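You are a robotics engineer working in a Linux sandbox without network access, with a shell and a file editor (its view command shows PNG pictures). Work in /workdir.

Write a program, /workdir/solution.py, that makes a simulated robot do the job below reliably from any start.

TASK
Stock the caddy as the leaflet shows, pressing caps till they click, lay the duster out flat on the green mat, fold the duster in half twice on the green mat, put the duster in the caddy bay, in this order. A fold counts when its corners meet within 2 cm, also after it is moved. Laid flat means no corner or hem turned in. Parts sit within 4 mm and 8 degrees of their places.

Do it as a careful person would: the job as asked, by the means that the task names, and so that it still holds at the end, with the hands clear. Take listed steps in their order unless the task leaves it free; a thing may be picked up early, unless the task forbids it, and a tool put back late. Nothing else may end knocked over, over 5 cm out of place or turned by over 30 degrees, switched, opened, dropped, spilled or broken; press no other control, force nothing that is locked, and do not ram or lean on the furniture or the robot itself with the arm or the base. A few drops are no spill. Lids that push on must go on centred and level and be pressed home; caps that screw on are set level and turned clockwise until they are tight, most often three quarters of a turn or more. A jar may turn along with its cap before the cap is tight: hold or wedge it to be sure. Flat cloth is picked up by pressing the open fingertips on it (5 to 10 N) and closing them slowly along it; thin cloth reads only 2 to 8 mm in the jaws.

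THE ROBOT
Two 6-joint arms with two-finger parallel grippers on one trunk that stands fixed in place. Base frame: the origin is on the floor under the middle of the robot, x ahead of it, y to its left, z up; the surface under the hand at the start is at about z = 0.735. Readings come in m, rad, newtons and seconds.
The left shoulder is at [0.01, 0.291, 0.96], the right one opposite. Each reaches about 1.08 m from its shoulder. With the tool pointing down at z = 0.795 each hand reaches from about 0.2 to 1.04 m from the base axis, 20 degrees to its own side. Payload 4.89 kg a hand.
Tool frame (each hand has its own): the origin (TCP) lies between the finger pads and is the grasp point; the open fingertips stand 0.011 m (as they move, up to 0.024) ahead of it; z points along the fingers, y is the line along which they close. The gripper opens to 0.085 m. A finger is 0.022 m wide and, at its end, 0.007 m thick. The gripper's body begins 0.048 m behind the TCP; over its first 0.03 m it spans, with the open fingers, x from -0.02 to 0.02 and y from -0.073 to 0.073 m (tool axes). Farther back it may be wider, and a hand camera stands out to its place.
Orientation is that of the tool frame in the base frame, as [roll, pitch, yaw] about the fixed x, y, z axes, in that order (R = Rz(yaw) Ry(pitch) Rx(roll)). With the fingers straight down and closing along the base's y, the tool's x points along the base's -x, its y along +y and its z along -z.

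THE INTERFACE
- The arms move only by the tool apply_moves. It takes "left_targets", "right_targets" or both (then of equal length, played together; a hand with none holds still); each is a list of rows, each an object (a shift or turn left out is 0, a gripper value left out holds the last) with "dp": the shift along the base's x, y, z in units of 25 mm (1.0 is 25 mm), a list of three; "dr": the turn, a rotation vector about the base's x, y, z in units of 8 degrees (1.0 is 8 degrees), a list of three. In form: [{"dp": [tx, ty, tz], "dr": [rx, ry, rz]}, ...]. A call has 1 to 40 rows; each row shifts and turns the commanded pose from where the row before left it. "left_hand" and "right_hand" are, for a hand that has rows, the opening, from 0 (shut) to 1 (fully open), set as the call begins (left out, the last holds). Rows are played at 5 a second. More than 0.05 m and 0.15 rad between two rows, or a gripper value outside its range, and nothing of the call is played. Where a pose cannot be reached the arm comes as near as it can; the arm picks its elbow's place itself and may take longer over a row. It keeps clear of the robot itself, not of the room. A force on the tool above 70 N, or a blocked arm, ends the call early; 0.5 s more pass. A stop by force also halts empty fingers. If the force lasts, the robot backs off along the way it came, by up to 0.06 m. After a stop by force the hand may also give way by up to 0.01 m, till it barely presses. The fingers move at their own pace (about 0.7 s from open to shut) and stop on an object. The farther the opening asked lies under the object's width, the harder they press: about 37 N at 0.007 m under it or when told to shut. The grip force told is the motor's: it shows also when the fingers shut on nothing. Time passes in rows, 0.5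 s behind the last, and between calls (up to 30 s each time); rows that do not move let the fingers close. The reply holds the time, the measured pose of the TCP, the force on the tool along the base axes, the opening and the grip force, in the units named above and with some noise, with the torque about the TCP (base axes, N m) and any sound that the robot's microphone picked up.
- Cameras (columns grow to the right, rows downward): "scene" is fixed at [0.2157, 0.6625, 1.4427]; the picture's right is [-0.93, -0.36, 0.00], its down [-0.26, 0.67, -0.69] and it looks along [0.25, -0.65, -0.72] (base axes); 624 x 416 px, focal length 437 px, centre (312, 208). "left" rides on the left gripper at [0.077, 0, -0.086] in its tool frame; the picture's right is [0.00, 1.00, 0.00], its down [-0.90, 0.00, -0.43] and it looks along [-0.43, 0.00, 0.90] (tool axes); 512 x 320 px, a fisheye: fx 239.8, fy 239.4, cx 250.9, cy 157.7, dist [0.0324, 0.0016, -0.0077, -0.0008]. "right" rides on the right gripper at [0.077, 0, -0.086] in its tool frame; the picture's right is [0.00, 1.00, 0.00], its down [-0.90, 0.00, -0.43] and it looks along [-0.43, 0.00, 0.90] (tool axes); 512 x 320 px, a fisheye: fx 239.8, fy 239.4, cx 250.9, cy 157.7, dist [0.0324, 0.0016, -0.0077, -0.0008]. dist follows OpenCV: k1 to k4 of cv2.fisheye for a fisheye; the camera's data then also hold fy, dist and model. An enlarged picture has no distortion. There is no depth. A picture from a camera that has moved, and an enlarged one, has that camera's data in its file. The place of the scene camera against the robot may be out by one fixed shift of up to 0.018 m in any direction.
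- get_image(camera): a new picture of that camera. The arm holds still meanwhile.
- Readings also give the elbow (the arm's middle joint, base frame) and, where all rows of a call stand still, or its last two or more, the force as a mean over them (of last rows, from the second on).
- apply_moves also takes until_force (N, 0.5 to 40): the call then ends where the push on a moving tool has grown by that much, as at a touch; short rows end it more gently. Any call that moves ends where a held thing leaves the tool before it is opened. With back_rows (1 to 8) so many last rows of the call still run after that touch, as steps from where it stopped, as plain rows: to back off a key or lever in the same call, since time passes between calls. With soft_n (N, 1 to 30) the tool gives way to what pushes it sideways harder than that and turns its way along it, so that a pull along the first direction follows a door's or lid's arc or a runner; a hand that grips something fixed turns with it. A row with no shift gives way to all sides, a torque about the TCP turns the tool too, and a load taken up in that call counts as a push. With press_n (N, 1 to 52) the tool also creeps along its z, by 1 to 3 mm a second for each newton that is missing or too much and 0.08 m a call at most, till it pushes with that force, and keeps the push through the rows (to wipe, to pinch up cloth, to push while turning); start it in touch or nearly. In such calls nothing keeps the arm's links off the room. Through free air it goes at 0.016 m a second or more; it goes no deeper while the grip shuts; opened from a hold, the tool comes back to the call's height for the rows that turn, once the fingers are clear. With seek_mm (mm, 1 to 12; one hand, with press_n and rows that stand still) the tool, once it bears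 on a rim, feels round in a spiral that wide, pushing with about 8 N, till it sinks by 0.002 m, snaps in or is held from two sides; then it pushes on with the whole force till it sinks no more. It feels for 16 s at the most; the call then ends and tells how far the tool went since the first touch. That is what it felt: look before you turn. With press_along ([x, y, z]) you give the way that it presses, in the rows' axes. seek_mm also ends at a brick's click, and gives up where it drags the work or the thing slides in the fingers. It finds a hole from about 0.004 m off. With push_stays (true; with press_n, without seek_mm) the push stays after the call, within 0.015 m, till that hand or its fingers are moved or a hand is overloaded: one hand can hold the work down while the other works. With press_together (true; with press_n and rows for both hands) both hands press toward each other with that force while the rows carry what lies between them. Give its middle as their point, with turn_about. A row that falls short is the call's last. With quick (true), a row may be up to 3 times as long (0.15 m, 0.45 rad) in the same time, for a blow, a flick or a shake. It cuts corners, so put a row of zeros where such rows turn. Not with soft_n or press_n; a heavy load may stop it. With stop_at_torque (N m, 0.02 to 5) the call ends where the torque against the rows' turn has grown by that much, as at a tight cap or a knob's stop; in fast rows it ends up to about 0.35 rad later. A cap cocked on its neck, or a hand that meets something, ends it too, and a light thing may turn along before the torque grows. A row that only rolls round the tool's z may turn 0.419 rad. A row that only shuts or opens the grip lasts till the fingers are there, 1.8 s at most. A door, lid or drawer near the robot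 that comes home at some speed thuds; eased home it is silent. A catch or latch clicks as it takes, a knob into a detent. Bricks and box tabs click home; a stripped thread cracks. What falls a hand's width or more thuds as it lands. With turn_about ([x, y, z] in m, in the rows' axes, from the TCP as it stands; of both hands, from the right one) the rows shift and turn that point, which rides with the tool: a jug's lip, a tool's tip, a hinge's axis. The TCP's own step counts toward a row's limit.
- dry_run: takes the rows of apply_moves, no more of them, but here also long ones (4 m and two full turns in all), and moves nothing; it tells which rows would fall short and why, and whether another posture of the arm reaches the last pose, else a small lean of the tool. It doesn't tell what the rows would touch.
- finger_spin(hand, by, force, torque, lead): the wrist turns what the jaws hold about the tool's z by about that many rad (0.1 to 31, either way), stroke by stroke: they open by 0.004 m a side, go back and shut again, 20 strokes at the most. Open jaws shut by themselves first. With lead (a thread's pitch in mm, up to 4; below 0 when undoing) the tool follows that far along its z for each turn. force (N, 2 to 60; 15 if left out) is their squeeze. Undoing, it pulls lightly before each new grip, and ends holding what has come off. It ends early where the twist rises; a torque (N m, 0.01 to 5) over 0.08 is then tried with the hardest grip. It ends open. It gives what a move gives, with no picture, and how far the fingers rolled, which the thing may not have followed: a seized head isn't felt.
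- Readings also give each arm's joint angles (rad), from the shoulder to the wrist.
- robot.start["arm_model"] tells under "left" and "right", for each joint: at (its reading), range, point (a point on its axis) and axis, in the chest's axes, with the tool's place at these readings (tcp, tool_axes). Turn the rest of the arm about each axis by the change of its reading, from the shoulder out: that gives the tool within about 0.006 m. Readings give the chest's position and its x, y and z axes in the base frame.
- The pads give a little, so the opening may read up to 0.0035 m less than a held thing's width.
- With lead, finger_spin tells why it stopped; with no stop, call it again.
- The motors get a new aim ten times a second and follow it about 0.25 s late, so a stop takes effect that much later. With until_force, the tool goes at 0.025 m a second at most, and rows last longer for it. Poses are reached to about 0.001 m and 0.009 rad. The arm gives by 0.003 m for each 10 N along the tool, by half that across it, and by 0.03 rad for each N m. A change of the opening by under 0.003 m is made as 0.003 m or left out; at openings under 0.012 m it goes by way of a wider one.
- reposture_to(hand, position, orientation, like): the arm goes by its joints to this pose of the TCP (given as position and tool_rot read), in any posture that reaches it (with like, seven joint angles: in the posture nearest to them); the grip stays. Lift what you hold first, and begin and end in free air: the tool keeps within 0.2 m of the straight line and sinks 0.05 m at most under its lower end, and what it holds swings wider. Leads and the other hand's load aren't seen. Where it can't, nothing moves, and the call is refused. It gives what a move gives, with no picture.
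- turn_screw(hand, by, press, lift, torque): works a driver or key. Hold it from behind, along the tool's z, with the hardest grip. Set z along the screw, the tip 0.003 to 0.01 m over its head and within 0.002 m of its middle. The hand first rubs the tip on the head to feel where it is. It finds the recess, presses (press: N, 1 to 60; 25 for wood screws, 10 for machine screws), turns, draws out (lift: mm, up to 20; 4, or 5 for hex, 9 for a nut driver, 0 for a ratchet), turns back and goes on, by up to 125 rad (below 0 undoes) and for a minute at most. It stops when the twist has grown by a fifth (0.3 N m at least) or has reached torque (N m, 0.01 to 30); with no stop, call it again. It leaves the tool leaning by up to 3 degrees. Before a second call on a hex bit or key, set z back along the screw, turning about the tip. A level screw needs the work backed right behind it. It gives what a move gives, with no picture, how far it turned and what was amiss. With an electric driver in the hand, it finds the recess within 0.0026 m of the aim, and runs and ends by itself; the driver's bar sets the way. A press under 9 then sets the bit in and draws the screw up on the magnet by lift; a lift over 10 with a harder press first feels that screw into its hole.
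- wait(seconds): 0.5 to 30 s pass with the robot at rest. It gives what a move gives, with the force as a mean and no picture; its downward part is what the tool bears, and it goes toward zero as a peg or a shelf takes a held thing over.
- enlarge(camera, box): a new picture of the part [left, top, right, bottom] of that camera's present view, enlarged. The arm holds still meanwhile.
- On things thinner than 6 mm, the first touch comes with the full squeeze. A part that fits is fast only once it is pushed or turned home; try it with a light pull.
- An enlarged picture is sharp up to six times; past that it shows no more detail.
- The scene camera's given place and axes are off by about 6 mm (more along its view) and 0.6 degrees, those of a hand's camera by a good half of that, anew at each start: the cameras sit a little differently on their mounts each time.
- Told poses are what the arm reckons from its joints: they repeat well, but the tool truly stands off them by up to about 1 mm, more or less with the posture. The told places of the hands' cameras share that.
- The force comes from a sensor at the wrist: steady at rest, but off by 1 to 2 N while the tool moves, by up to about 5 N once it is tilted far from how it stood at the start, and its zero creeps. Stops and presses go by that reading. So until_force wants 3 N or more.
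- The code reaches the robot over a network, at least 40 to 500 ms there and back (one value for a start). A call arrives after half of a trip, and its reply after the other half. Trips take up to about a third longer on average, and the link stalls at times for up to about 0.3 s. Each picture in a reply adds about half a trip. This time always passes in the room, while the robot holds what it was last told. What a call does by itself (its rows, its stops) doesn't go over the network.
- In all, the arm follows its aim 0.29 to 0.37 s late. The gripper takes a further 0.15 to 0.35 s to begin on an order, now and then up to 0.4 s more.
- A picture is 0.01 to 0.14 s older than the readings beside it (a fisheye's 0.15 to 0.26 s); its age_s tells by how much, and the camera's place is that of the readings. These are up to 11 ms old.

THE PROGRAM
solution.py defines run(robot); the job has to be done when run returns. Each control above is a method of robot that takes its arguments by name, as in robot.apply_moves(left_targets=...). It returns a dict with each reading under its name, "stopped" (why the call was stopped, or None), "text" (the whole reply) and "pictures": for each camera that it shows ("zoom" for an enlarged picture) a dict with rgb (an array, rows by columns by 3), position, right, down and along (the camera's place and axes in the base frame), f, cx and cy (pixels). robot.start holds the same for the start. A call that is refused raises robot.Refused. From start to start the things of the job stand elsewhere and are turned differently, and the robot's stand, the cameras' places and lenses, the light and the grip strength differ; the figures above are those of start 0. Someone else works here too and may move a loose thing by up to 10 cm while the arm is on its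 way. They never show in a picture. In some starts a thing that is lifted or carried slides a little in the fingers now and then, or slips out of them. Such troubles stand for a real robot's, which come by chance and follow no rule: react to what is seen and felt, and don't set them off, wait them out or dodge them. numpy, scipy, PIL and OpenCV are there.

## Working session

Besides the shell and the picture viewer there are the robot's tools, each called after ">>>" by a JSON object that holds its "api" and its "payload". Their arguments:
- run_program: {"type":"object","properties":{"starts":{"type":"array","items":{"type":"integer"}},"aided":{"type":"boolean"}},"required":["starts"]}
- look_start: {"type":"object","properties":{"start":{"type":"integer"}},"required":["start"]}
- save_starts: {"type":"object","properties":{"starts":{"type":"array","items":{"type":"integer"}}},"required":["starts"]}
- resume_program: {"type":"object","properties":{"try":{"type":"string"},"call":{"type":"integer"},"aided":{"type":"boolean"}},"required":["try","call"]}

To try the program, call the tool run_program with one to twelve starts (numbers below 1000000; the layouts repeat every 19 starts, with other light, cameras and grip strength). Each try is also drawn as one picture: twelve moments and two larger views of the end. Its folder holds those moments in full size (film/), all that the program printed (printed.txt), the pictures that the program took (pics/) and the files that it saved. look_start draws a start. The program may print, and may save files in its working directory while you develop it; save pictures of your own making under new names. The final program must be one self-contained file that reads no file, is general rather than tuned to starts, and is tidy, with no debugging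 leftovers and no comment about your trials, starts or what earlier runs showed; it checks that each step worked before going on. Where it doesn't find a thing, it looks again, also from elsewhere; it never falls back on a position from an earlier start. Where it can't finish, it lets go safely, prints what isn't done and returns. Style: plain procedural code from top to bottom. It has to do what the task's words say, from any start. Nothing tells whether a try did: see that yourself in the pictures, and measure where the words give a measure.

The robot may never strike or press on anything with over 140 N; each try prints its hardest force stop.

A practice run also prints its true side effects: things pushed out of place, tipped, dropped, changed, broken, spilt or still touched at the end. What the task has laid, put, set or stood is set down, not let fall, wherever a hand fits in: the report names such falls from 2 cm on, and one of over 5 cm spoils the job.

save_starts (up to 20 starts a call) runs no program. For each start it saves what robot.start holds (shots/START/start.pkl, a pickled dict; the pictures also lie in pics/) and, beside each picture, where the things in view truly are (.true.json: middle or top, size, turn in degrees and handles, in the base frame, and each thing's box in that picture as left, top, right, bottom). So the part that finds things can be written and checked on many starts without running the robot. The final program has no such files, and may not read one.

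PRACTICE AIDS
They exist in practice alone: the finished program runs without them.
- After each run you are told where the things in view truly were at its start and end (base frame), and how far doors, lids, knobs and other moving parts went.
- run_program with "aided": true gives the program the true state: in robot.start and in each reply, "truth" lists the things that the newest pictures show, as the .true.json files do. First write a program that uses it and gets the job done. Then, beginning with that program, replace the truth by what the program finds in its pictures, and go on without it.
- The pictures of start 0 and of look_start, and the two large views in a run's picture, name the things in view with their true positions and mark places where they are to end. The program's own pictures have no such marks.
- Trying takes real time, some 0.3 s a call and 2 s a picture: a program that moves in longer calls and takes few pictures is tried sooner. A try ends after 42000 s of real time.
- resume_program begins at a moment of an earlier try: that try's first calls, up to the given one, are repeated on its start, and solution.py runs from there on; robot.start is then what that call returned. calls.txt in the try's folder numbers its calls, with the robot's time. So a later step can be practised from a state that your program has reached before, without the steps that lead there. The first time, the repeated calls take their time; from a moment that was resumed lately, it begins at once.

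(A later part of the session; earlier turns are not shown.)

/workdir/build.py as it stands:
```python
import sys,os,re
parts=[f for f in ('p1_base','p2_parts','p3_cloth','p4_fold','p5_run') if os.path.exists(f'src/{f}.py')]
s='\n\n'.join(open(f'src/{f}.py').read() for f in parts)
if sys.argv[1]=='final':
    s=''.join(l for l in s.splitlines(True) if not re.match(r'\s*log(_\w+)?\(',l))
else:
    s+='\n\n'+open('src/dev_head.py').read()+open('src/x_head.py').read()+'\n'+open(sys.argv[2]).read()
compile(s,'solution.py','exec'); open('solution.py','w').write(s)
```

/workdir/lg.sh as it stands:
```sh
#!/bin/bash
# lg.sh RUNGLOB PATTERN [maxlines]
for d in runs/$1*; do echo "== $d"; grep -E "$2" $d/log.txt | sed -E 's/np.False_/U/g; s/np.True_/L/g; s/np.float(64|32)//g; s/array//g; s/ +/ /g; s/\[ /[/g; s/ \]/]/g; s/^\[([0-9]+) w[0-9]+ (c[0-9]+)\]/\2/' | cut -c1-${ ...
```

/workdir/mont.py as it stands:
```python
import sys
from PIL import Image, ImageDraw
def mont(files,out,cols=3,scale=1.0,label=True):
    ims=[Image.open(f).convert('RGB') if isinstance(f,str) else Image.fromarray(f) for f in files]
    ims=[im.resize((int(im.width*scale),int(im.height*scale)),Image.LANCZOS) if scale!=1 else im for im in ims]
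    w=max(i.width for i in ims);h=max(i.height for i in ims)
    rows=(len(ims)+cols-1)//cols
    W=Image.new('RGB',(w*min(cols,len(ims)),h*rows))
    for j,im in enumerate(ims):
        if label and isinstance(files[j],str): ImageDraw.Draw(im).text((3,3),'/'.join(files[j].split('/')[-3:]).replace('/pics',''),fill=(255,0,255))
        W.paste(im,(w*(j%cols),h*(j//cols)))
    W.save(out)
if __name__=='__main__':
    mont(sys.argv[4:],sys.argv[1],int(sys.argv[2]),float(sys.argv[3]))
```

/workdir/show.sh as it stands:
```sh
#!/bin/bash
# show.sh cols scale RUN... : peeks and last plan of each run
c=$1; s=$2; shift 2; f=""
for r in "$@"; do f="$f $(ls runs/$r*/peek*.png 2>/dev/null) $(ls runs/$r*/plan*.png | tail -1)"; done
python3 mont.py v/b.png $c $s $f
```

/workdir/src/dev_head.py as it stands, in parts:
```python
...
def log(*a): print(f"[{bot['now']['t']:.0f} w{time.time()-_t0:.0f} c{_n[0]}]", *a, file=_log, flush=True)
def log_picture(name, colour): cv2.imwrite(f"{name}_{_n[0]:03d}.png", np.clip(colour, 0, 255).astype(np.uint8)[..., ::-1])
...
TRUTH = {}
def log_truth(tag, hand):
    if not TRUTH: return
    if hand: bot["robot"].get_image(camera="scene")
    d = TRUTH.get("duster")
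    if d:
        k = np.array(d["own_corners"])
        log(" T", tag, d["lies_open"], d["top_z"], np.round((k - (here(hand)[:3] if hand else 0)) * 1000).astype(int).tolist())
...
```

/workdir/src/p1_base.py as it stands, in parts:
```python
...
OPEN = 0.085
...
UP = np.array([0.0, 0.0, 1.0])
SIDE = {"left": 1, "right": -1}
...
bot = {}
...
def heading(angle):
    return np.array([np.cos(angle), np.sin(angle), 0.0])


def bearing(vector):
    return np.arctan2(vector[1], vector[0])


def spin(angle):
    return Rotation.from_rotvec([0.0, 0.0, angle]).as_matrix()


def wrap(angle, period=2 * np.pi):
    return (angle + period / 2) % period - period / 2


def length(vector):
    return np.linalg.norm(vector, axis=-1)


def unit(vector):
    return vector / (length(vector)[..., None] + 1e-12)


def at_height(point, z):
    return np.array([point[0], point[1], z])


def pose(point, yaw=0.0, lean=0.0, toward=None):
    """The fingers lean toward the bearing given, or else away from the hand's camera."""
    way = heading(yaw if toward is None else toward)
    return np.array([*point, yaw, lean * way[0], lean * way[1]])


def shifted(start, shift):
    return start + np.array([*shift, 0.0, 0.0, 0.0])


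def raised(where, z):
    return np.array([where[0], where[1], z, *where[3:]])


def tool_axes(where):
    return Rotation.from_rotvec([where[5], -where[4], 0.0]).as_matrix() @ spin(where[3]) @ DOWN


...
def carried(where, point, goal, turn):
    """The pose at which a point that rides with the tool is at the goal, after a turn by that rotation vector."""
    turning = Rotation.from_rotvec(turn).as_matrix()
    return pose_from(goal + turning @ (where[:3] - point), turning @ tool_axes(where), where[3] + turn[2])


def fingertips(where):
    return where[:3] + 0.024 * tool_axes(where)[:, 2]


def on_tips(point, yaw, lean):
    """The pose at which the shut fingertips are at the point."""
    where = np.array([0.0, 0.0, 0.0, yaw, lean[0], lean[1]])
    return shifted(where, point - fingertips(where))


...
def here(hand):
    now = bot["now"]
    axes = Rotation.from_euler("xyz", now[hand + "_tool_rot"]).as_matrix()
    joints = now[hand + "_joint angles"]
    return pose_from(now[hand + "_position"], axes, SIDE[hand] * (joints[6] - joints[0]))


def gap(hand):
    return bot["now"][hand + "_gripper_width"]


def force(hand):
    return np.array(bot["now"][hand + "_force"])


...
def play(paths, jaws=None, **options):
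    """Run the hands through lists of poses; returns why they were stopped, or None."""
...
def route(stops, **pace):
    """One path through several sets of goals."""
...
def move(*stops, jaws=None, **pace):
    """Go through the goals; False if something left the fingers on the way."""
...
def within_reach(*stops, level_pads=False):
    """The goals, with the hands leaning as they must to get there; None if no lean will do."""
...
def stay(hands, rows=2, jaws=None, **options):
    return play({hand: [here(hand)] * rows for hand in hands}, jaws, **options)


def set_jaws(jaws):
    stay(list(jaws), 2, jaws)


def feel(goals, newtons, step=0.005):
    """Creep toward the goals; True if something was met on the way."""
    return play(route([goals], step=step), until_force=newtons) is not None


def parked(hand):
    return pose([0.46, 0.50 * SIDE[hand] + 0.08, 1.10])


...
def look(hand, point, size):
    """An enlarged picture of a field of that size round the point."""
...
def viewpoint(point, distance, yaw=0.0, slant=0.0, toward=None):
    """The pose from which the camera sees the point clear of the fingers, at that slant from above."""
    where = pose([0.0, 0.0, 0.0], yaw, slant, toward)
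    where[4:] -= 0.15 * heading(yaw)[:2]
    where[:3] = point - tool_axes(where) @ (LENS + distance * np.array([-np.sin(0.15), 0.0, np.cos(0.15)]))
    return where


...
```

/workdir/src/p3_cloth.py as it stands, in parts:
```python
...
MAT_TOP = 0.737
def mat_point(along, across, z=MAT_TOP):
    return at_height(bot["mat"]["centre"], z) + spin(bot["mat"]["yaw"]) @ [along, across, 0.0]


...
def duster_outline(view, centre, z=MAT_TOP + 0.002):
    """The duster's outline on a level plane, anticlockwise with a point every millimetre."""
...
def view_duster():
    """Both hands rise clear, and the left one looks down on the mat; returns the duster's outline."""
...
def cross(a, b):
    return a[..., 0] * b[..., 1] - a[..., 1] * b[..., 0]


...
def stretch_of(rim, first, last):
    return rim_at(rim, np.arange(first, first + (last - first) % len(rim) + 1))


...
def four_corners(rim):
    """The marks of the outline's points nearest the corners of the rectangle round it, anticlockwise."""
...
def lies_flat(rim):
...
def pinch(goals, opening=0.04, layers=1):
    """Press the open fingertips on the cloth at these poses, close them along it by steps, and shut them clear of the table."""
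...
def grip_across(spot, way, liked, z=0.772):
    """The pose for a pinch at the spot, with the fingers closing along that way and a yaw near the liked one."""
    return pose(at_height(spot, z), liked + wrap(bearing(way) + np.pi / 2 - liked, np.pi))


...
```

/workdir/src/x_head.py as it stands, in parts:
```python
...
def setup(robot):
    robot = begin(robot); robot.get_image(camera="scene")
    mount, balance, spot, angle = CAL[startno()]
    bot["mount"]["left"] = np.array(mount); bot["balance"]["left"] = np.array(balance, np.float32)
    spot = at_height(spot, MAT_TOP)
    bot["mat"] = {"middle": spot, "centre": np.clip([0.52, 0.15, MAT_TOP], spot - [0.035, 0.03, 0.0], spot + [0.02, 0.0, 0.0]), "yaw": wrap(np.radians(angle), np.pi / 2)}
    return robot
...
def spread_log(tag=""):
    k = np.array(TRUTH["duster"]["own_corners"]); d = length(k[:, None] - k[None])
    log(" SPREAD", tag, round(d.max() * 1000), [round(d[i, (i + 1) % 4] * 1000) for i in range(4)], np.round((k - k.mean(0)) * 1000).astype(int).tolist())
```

>>> {"api": "resume_program", "payload": {"try": "032_start0", "call": 215, "aided": true}}

```text
start 0: the program ran to its end; ended at 443 s after 46 calls; force stops 0; side effects: none; picture: runs/042_start0/film.png
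truly, at the start (base frame, m): cleaning caddy middle [0.417, -0.156, 0.748], turned -88.0 degrees; cleaner bottle middle [0.706, -0.31, 0.779], turned -120.0 degrees; swab tube middle [0.391, -0.35, 0.77], turned -94.0 degrees; dusting brush middle [0.513, -0.306, 0.775], turned -5.0 degrees; air blower middle [0.398, -0.481, 0.787], turned 50.0 degrees; bottle cap middle [0.591, -0.359, 0.747], turned 0.0 degrees; tube cap middle [0.521, -0.357, 0.745], turned -156.0 degrees; brush cap middle [0.323, -0.324, 0.749], turned 140.0 degrees; duster middle [0.694, -0.178, 0.755], its own corners [[0.612, -0.231, 0.739], [0.607, -0.146, 0.741], [0.744, -0.201, 0.755], [0.746, -0.27, 0.736]], 21% lying open; green mat top [0.458, 0.171, 0.737], turned -86.0 degrees; caddy bay top [0.393, -0.156, 0.741], turned -88.0 degrees; radio housing middle [0.563, -0.574, 0.795], turned -86.0 degrees; short antenna middle [0.628, -0.499, 0.784], turned 94.0 degrees; channel knob middle [0.46, -0.531, 0.745], turned 94.0 degrees; antenna holder middle [0.628, -0.499, 0.747], turned -86.0 degrees; volume knob middle [0.435, -0.612, 0.743], turned 94.0 degrees
truly, at the end (base frame, m): cleaning caddy middle [0.417, -0.156, 0.748], turned -88.0 degrees; cleaner bottle middle [0.706, -0.31, 0.779], turned -120.0 degrees; swab tube middle [0.391, -0.35, 0.77], turned -94.0 degrees; dusting brush middle [0.513, -0.306, 0.775], turned -5.0 degrees; air blower middle [0.398, -0.481, 0.787], turned 50.0 degrees; bottle cap middle [0.591, -0.359, 0.747], turned 0.0 degrees; tube cap middle [0.521, -0.357, 0.745], turned -156.0 degrees; brush cap middle [0.323, -0.324, 0.749], turned 140.0 degrees; duster middle [0.439, 0.133, 0.747], its own corners [[0.359, 0.188, 0.738], [0.401, 0.195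, 0.738], [0.38, 0.198, 0.749], [0.362, 0.174, 0.745]], 28% lying open; green mat top [0.458, 0.171, 0.737], turned -86.0 degrees; caddy bay top [0.393, -0.156, 0.741], turned -88.0 degrees; red tape gun middle [0.407, 0.482, 0.764], turned 14.0 degrees; radio housing middle [0.563, -0.574, 0.795], turned -86.0 degrees; short antenna middle [0.628, -0.499, 0.784], turned 94.0 degrees; channel knob middle [0.46, -0.531, 0.745], turned 94.0 degrees; leaflet middle [0.796, 0.153, 0.868], turned -86.0 degrees
truly, parts that move: spares carton right top flap turns from 90 (shut) to 0 (open) degrees: -0 at the start, -0 to -0 on the way, -0 at the end; spares carton back top flap turns from 90 (shut) to 0 (open) degrees: 0 at the start, 0 to 0 on the way, 0 at the end; spares carton right wall turns from 90 (shut) to 0 (open) degrees: 2 at the start, 2 to 2 on the way, 2 at the end
```

>>> {"api": "resume_program", "payload": {"try": "032_start0", "call": 215, "aided": true}}

```text
start 0: the program ran to its end; ended at 432 s after 42 calls; force stops 0; side effects: none; picture: runs/043_start0/film.png
truly, at the start (base frame, m): cleaning caddy middle [0.417, -0.156, 0.748], turned -88.0 degrees; cleaner bottle middle [0.706, -0.31, 0.779], turned -120.0 degrees; swab tube middle [0.391, -0.35, 0.77], turned -94.0 degrees; dusting brush middle [0.513, -0.306, 0.775], turned -5.0 degrees; air blower middle [0.398, -0.481, 0.787], turned 50.0 degrees; bottle cap middle [0.591, -0.359, 0.747], turned 0.0 degrees; tube cap middle [0.521, -0.357, 0.745], turned -156.0 degrees; brush cap middle [0.323, -0.324, 0.749], turned 140.0 degrees; duster middle [0.694, -0.178, 0.755], its own corners [[0.612, -0.231, 0.739], [0.607, -0.146, 0.741], [0.744, -0.201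, 0.755], [0.746, -0.27, 0.736]], 21% lying open; green mat top [0.458, 0.171, 0.737], turned -86.0 degrees; caddy bay top [0.393, -0.156, 0.741], turned -88.0 degrees; radio housing middle [0.563, -0.574, 0.795], turned -86.0 degrees; short antenna middle [0.628, -0.499, 0.784], turned 94.0 degrees; channel knob middle [0.46, -0.531, 0.745], turned 94.0 degrees; antenna holder middle [0.628, -0.499, 0.747], turned -86.0 degrees; volume knob middle [0.435, -0.612, 0.743], turned 94.0 degrees
truly, at the end (base frame, m): cleaning caddy middle [0.417, -0.156, 0.748], turned -88.0 degrees; cleaner bottle middle [0.706, -0.31, 0.779], turned -120.0 degrees; swab tube middle [0.391, -0.35, 0.77], turned -94.0 degrees; dusting brush middle [0.513, -0.306, 0.775], turned -5.0 degrees; air blower middle [0.398, -0.481, 0.787], turned 50.0 degrees; bottle cap middle [0.591, -0.359, 0.747], turned 0.0 degrees; tube cap middle [0.521, -0.357, 0.745], turned -156.0 degrees; brush cap middle [0.323, -0.324, 0.749], turned 140.0 degrees; duster middle [0.43, 0.132, 0.744], its own corners [[0.358, 0.196, 0.752], [0.368, 0.19, 0.738], [0.364, 0.182, 0.751], [0.351, 0.185, 0.755]], 26% lying open; green mat top [0.458, 0.171, 0.737], turned -86.0 degrees; caddy bay top [0.393, -0.156, 0.741], turned -88.0 degrees; red tape gun middle [0.407, 0.482, 0.764], turned 14.0 degrees; radio housing middle [0.563, -0.574, 0.795], turned -86.0 degrees; short antenna middle [0.628, -0.499, 0.784], turned 94.0 degrees; channel knob middle [0.46, -0.531, 0.745], turned 94.0 degrees; antenna holder middle [0.628, -0.499, 0.747], turned -86.0 degrees
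truly, parts that move: spares carton right top flap turns from 90 (shut) to 0 (open) degrees: -0 at the start, -0 to -0 on the way, -0 at the end; spares carton back top flap turns from 90 (shut) to 0 (open) degrees: 0 at the start, 0 to 0 on the way, 0 at the end; spares carton right wall turns from 90 (shut) to 0 (open) degrees: 2 at the start, 2 to 2 on the way, 2 at the end
```

```bash
cd /workdir; for r in 042 043; do W=130 ./lg.sh $r 'T [^v]|pinched|gaps|SPREAD|TXT|STOP|rror'; done; ./show.sh 5 0.6 042 043
```

```text
== runs/042_start0
c17 pinched ['right'] [0.0063] [(0.7668)]
c19 T up [[-109, 141, -72], [113, 132, -69], [121, 140, -76], [-106, 129, -70]]
c25 gaps 0.0024 0.0021
c26 T clamped [[-106, 141, -72], [111, 132, -69], [120, 140, -76], [-104, 129, -70]]
c28 T lifted [[-19, 138, -146], [43, 133, -139], [40, 143, -149], [-22, 130, -149]]
c32 T laid [[-145, 126, -28], [-101, 128, -28], [-122, 134, -18], [-143, 111, -20]]
c37 T unhooked [[-145, 126, -28], [-101, 128, -28], [-122, 133, -18], [-143, 111, -21]]
c42 SPREAD 45 [43, 24, 30, 16] [[-17, -1, -5], [25, 6, -5], [4, 9, 6], [-14, -15, 2]]
== runs/043_start0
c17 pinched ['right'] [0.0021] [(0.7684)]
c19 T up [[-109, 140, -72], [111, 132, -69], [117, 141, -76], [-106, 128, -70]]
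c25 gaps 0.0108 0.0021
c26 T clamped [[-104, 140, -72], [101, 134, -69], [110, 140, -76], [-104, 127, -70]]
c29 T lifted [[-7, 126, -152], [22, 127, -150], [15, 135, -161], [0, 119, -168]]
c31 T laid [[-137, 134, -28], [-130, 126, -41], [-132, 120, -28], [-144, 126, -23]]
c38 SPREAD 25 [18, 16, 14, 13] [[-2, 8, 3], [8, 2, -11], [4, -6, 2], [-9, -3, 6]]
```

View /workdir/v/b.png

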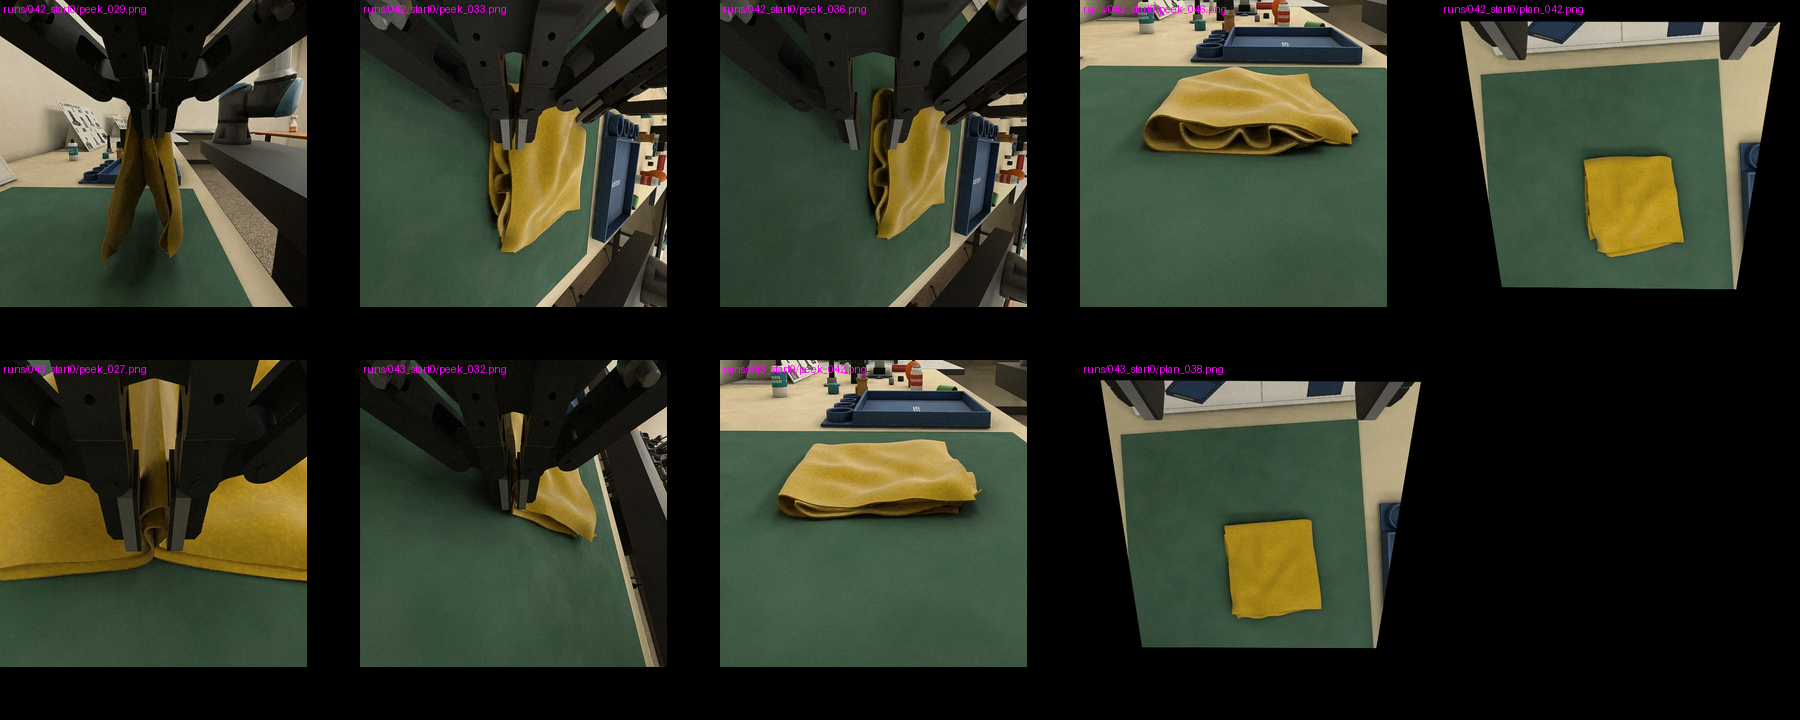

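```bash
cd /workdir
W=150 ./lg.sh 032 'T view|fold|wipe|flat' 9; sed -n 290,336p src/p2_parts.py
cat > src/p4_fold.py <<'E'
# ---------------------------------------------------------------- smoothing and folding

def frame_of(rim):
    """Where the lines of the outline's four sides meet, anticlockwise."""
    marks = four_corners(rim)
    sides = [np.array_split(stretch_of(rim, a, b), 6) for a, b in zip(marks, np.roll(marks, -1))]
    starts, ends = (np.array([np.vstack(side[k:k + 2]).mean(0) for side in sides]) for k in (1, 3))
    ways, last_ways = unit(ends - starts), np.roll(unit(ends - starts), 1, axis=0)
    return starts + ways * (cross(np.roll(starts, 1, axis=0) - starts, last_ways) / cross(ways, last_ways))[:, None]


def smooth_corner(corner, middle, lack):
    """Stroke a corner outward with the shut fingertips, just clear of the cloth that lies flat."""
    hand = "left" if corner[1] > middle[1] else "right"
    out = unit(corner - middle)
    first, last = (grip_across(corner - back * out, out, -SIDE[hand] * 0.6) for back in (lack + 0.005, -0.035))
    stops = within_reach(*({hand: where} for where in (raised(first, 0.88), first, last)))
    if not stops:
        return
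    move(*stops[:2], jaws={hand: 0.045})
    feel({hand: raised(here(hand), 0.752)}, 3)
    low = shifted(here(hand), 0.0065 * UP)
    log("wipe", hand, round(lack, 3), here(hand)[2].round(4), force(hand))
    play(route([{hand: low}, {hand: raised(stops[2][hand], low[2])}], step=0.008))
    play(route([{hand: raised(stops[2][hand], 0.79)}], step=0.008))
    move({hand: raised(here(hand), 0.88)})


def midline(rim, way):
    """Of the two lines that halve the duster, the one nearer that way: its start, its end and its direction."""
    frame = frame_of(rim)
    halves = np.array([at_height(point, MAT_TOP) for point in (frame + np.roll(frame, 1, axis=0)) / 2])
    ways = unit(halves - np.roll(halves, 2, axis=0))
    k = np.argmax(ways @ way)
    return halves[k - 2], halves[k], ways[k]


def lay_doubled(bites, way, end, tip):
    """Both hands hold the duster by its middle line, each with that much of it between the pads.

    Lift it with that line level, so that the halves hang together, and draw it out along the way to the end."""
    grips = {hand: here(hand) for hand in SIDE}
    crests = {hand: fingertips(grips[hand]) - bites[hand] * tool_axes(grips[hand])[:, 2] for hand in SIDE}
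    middle = (crests["left"] + crests["right"]) / 2
    swing = wrap(bearing(way) + np.pi / 2 - bearing(crests["left"] - crests["right"]), np.pi)

    def held(spot, height, swung=1.0, tipped=0.0):
        turn = Rotation.from_rotvec(tipped * tip * np.cross(UP, way)) * Rotation.from_rotvec(swung * swing * UP)
        return {hand: carried(grips[hand], crests[hand],
                              at_height(spot + spin(swung * swing) @ (crests[hand] - middle),
                                        MAT_TOP + max(height, 0.009 + bites[hand] * np.cos(tip))), turn.as_rotvec())
                for hand in SIDE}

    stops = within_reach(held(middle, 0.175, 0.0), held(end - 0.17 * way, 0.175), held(end - 0.16 * way, 0.15),
                         held(end - 0.10 * way, 0.11, 1.0, 0.3), held(end - 0.008 * way, 0.035, 1.0, 1.0), held(end, 0.0, 1.0, 1.0))
    if not stops or not move(*stops[:2], step=0.012):
        return False
    log_truth("hangs", "right")
    log("gaps", gap("left"), gap("right"))
    return move(*stops[2:], step=0.012)


def slip_off(hands, way, run=0.04):
    """Open the fingers and draw them off the fold level, which tips it over flat."""
    set_jaws({hand: gap(hand) + 0.012 for hand in hands})
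    away = {hand: shifted(here(hand), run * way + 0.004 * UP) for hand in hands}
    play(route([away, {hand: shifted(away[hand], 0.06 * UP) for hand in hands}], step=0.012))


def fold_once(rim):
    """Pinch the middles of the left and right hems, and lay the duster down doubled with its fold at the far side."""
    ahead = heading(bot["mat"]["yaw"])
    right_end, left_end, leftward = midline(rim, np.cross(UP, ahead))
    spots = {"left": left_end - 0.02 * leftward, "right": right_end + 0.02 * leftward}
    end = mat_point(np.clip(0.55 - bot["mat"]["centre"][0], 0.0, 0.08), 0.0)
    done = (pinch({hand: pose(spots[hand] + 0.036 * UP, bearing(leftward) - np.pi * (hand == "left")) for hand in SIDE})
            and lay_doubled({"left": 0.018, "right": 0.018}, ahead, end, 0.5))
    slip_off(list(SIDE), ahead)
    return done


def fold_again(rim):
    """The right hand lifts the middle of the fold, which raises a ridge in both layers; the left one takes its other end."""
    ahead = heading(bot["mat"]["yaw"])
    hem, fold, inward = midline(rim, ahead)
    rightward = np.cross(ahead, UP)
    move({"left": parked("left")})
    if not pinch({"right": pose(fold - 0.009 * inward + 0.043 * UP, bearing(inward) + np.pi)}, 0.04, 2):
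        return False
    clamp = pose(hem + 0.047 * inward + 0.05 * UP, bearing(inward))
    move({"right": shifted(here("right"), 0.05 * UP + 0.03 * inward)}, step=0.01)
    move({"left": raised(clamp, 0.88)}, {"left": clamp}, jaws={"left": 0.06})
    for width, drop in ((0.034, 0.0), (0.024, 0.003), (0.015, 0.007), (0.0, 0.009)):
        play({"left": [shifted(clamp, -drop * UP)]}, {"left": width})
    stay(["left"], 3)
    log("gaps", gap("left"), gap("right"))
    log_picture("peek", look("left", fingertips(here("left")), 0.12)["rgb"][::-1, ::-1])
    done = lay_doubled({"left": 0.034, "right": 0.014}, rightward, mat_point(np.clip(0.475 - bot["mat"]["centre"][0], -0.05, 0.0), -0.10), 0.7)
    slip_off(list(SIDE), rightward)
    return done


def take_packet(rim):
    """Slide one finger of the leaning right hand under the middle of the second fold and close on it."""
    _, nose, way = midline(rim, heading(bot["mat"]["yaw"] - np.pi / 2))
    tip = 0.8
    across = np.sin(tip) * UP - np.cos(tip) * way

    def under(reach, opening, height):
        return {"right": on_tips(nose - reach * way + height * UP + opening / 2 * across, bearing(way) + np.pi / 2, -tip * way)}

    move({"left": parked("left")})
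    move(under(-0.03, 0.03, 0.13), under(-0.02, 0.03, 0.02), jaws={"right": 0.03})
    feel(under(-0.02, 0.03, -0.005), 3)
    height = here("right")[2] - under(0.0, 0.03, 0.0)["right"][2] + 0.0015
    log("height", round(height, 4), force("right"))
    move(under(-0.02, 0.03, height), under(0.016, 0.03, height), step=0.005)
    log_picture("peek", look("right", fingertips(here("right")), 0.12)["rgb"][::-1, ::-1])
    for opening, rise in ((0.02, 0.002), (0.01, 0.004), (0.0, 0.004)):
        play(route([under(0.016, opening, height + rise)]), {"right": opening})
    stay(["right"], 3)
    log("nose", gap("right"), force("right"))
    log_picture("peek", look("right", fingertips(here("right")), 0.12)["rgb"][::-1, ::-1])
    return nose, way


def close_view(spot):
    spot = at_height(spot, MAT_TOP)
    move({hand: raised(here(hand), max(0.90, here(hand)[2])) for hand in SIDE},
         {"left": viewpoint(spot, 0.42), "right": parked("right")}, jaws={"left": OPEN})
    stay(["left"], 1)
    rim = duster_outline(look("left", spot, 0.40), spot, MAT_TOP + 0.004)
    log_truth("view", None)
    frame = frame_of(rim)
    log("frame", length(frame - np.roll(frame, 1, axis=0)).round(3))
    return rim
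E
cat > src/m_fold.py <<'E'
def run(robot):
    robot = setup(robot)
    try:
        rim = view_duster(); lies_flat(rim)
        log(fold_once(rim)); rim = close_view(mat_point(0, 0)); spread_log("one")
        log(fold_again(rim)); rim = close_view(mat_point(0, -0.03)); spread_log("two")
        nose, way = take_packet(rim); g = here("right")
        bay = np.array(TRUTH["caddy bay"]["top"]); inw = heading(bearing(way) + wrap(np.radians(TRUTH["caddy bay"]["yaw"]) - bearing(way), np.pi / 2))
        sw = wrap(bearing(inw) - bearing(way))
        def at(p, s=1.0): return {"right": carried(g, nose + 0.012 * UP, p, s * sw * UP)}
        move(at(nose + 0.05 * UP, 0), at(bay - 0.11 * inw + 0.05 * UP), at(bay + 0.05 * inw + 0.05 * UP), at(bay + 0.072 * inw + 0.03 * UP), step=0.012)
        log_picture("peek", look("right", fingertips(here("right")), 0.2)["rgb"][::-1, ::-1])
        set_jaws({"right": 0.014}); move({"right": shifted(here("right"), -0.05 * tool_axes(here("right"))[:, 2])}, step=0.01)
        close_view(bay); spread_log("bay")
    except Exception:
        log(traceback.format_exc()[-600:])
E
python3 build.py dev src/m_fold.py
```

```text
== runs/032_start0
c6 T view 0.97 0.755 [[357, -20, 738], [326, 266, 740], [612, 297, 750], [622, 32, 755]]
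c9 wipe right 0.028 0.7602 [0.4 0.4 1.6]
c17 T view 0.99 0.75 [[384, -43, 738], [355, 250, 740], [643, 274, 749], [664, -1, 739]]
c17 flat? 0.992 [0.291 0.289 0.277 0.289] [0.005 0.014 0.005 0.005]
c18 fold [0.513 0.12] 0.1 0.255 splay 0.0
c43 T view 0.52 0.751 [[322, 230, 745], [615, 249, 748], [614, 252, 738], [329, 220, 747]]
c86 T view 0.27 0.762 [[428, 227, 738], [430, 210, 738], [410, 219, 742], [415, 216, 751]]
                for view in views for item in sightings([view], name)]
        for merit, spot in sorted(seen, key=lambda entry: -entry[0]):
            taken = tried + [socket_point(other, 0.04) for other in bot["stocked"]]
            if merit < 0.35 or any(length((spot - other)[:2]) < 0.025 for other in taken):
                continue
            tried.append(spot)
            found = spot[0] > 0.15 and length(spot[:2] - [0.06, -0.42]) < 0.92 and inspect(name, spot)
            if found:
                return found
    raise RuntimeError(f"the {name} is not to be found")


def clutter(view, centre, item=None):
    """A blurred plan of what stands round the centre, leaving out the given part."""
    colour, places = plan_view(view, centre, 0.42, TABLE + 0.01, 0.003)
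    _, saturation, brightness = tint(colour)
    level = np.log(brightness + 10)
    edges = ndimage.maximum_filter(level, 3) - ndimage.minimum_filter(level, 3) > 0.25
    mat = ndimage.binary_dilation(paint(colour, "mat"), iterations=2)
    seen = ndimage.binary_erosion(brightness > 0, iterations=3)
    busy = (edges | (saturation > 0.45) | paint(colour, "blue") | paint(colour, "black")) & ~mat & seen
    if item:
        whole = dict(item, shape=[("any", points) for _, points in item["shape"]])
        busy &= beyond(view, whole, "any", project(view, places).reshape(-1, 2)).reshape(busy.shape) > 7
    log_picture("clutter", colour * (1 - 0.6 * busy[..., None]))
    return ndimage.gaussian_filter(busy + 0.2 * ~seen, 2.5), places[0, 0]


# The gripper's knuckles, body and camera, in the tool's axes.
HAND = np.vstack([block((-20, 0, 20), range(-70, 71, 14), (-48, -70)), block(range(40, 101, 15), (-22, 0, 22), (-66, -95)),
                  block(range(-40, 41, 20), range(-40, 41, 20), range(-95, -230, -25))])


def crowding(plan, where, opening):
    """How much of the clutter lies under the low parts of a hand at that pose."""
    busy, corner = plan
    reach = opening * 500
    fingers = block((-11, 0, 11), (-reach - 10, -reach, reach, reach + 10), (20, 0, -20))
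    points = where[:3] + np.vstack([fingers, HAND]) @ tool_axes(where).T
    lowness = np.clip((TABLE + 0.13 - points[:, 2]) / 0.1, 0, 1) ** 2 + 0.1 * (points[:, 2] < TABLE + 0.125)
    return lowness @ ndimage.map_coordinates(busy, ((corner - points)[:, :2] / 0.003).T, order=1, cval=0.2)


# ---------------------------------------------------------------- stocking the caddy

def grip_on(name, item, yaw, lean):
    if lies(item):
```

```bash
cd /workdir && ls && wc -l src/*.py && cat build.py
```

```text
__pycache__
build.py
cal.py
colstat.py
crop.py
devlib.py
hv.py
lg.sh
log.txt
mont.py
mounts.pkl
mv.py
pics
prof.py
runs
shots
show.sh
solution.py
src
start0
t_find.py
truth.py
two.sh
v
vw.py
   57 src/dev_head.py
   30 src/m_data.py
   16 src/m_fold.py
   39 src/m_move.py
    1 src/m_none.py
   30 src/m_pics.py
   10 src/m_spread.py
    8 src/m_stock.py
   48 src/m_tent.py
   19 src/m_x.py
  323 src/old_air.py
  351 src/p1_base.py
  609 src/p2_parts.py
  298 src/p3_cloth.py
  136 src/p4_fold.py
   31 src/x_head.py
 2006 total
import sys,os,re
parts=[f for f in ('p1_base','p2_parts','p3_cloth','p4_fold','p5_run') if os.path.exists(f'src/{f}.py')]
s='\n\n'.join(open(f'src/{f}.py').read() for f in parts)
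if sys.argv[1]=='final':
    s=''.join(l for l in s.splitlines(True) if not re.match(r'\s*log(_\w+)?\(',l))
else:
    s+='\n\n'+open('src/dev_head.py').read()+open('src/x_head.py').read()+'\n'+open(sys.argv[2]).read()
compile(s,'solution.py','exec'); open('solution.py','w').write(s)
```

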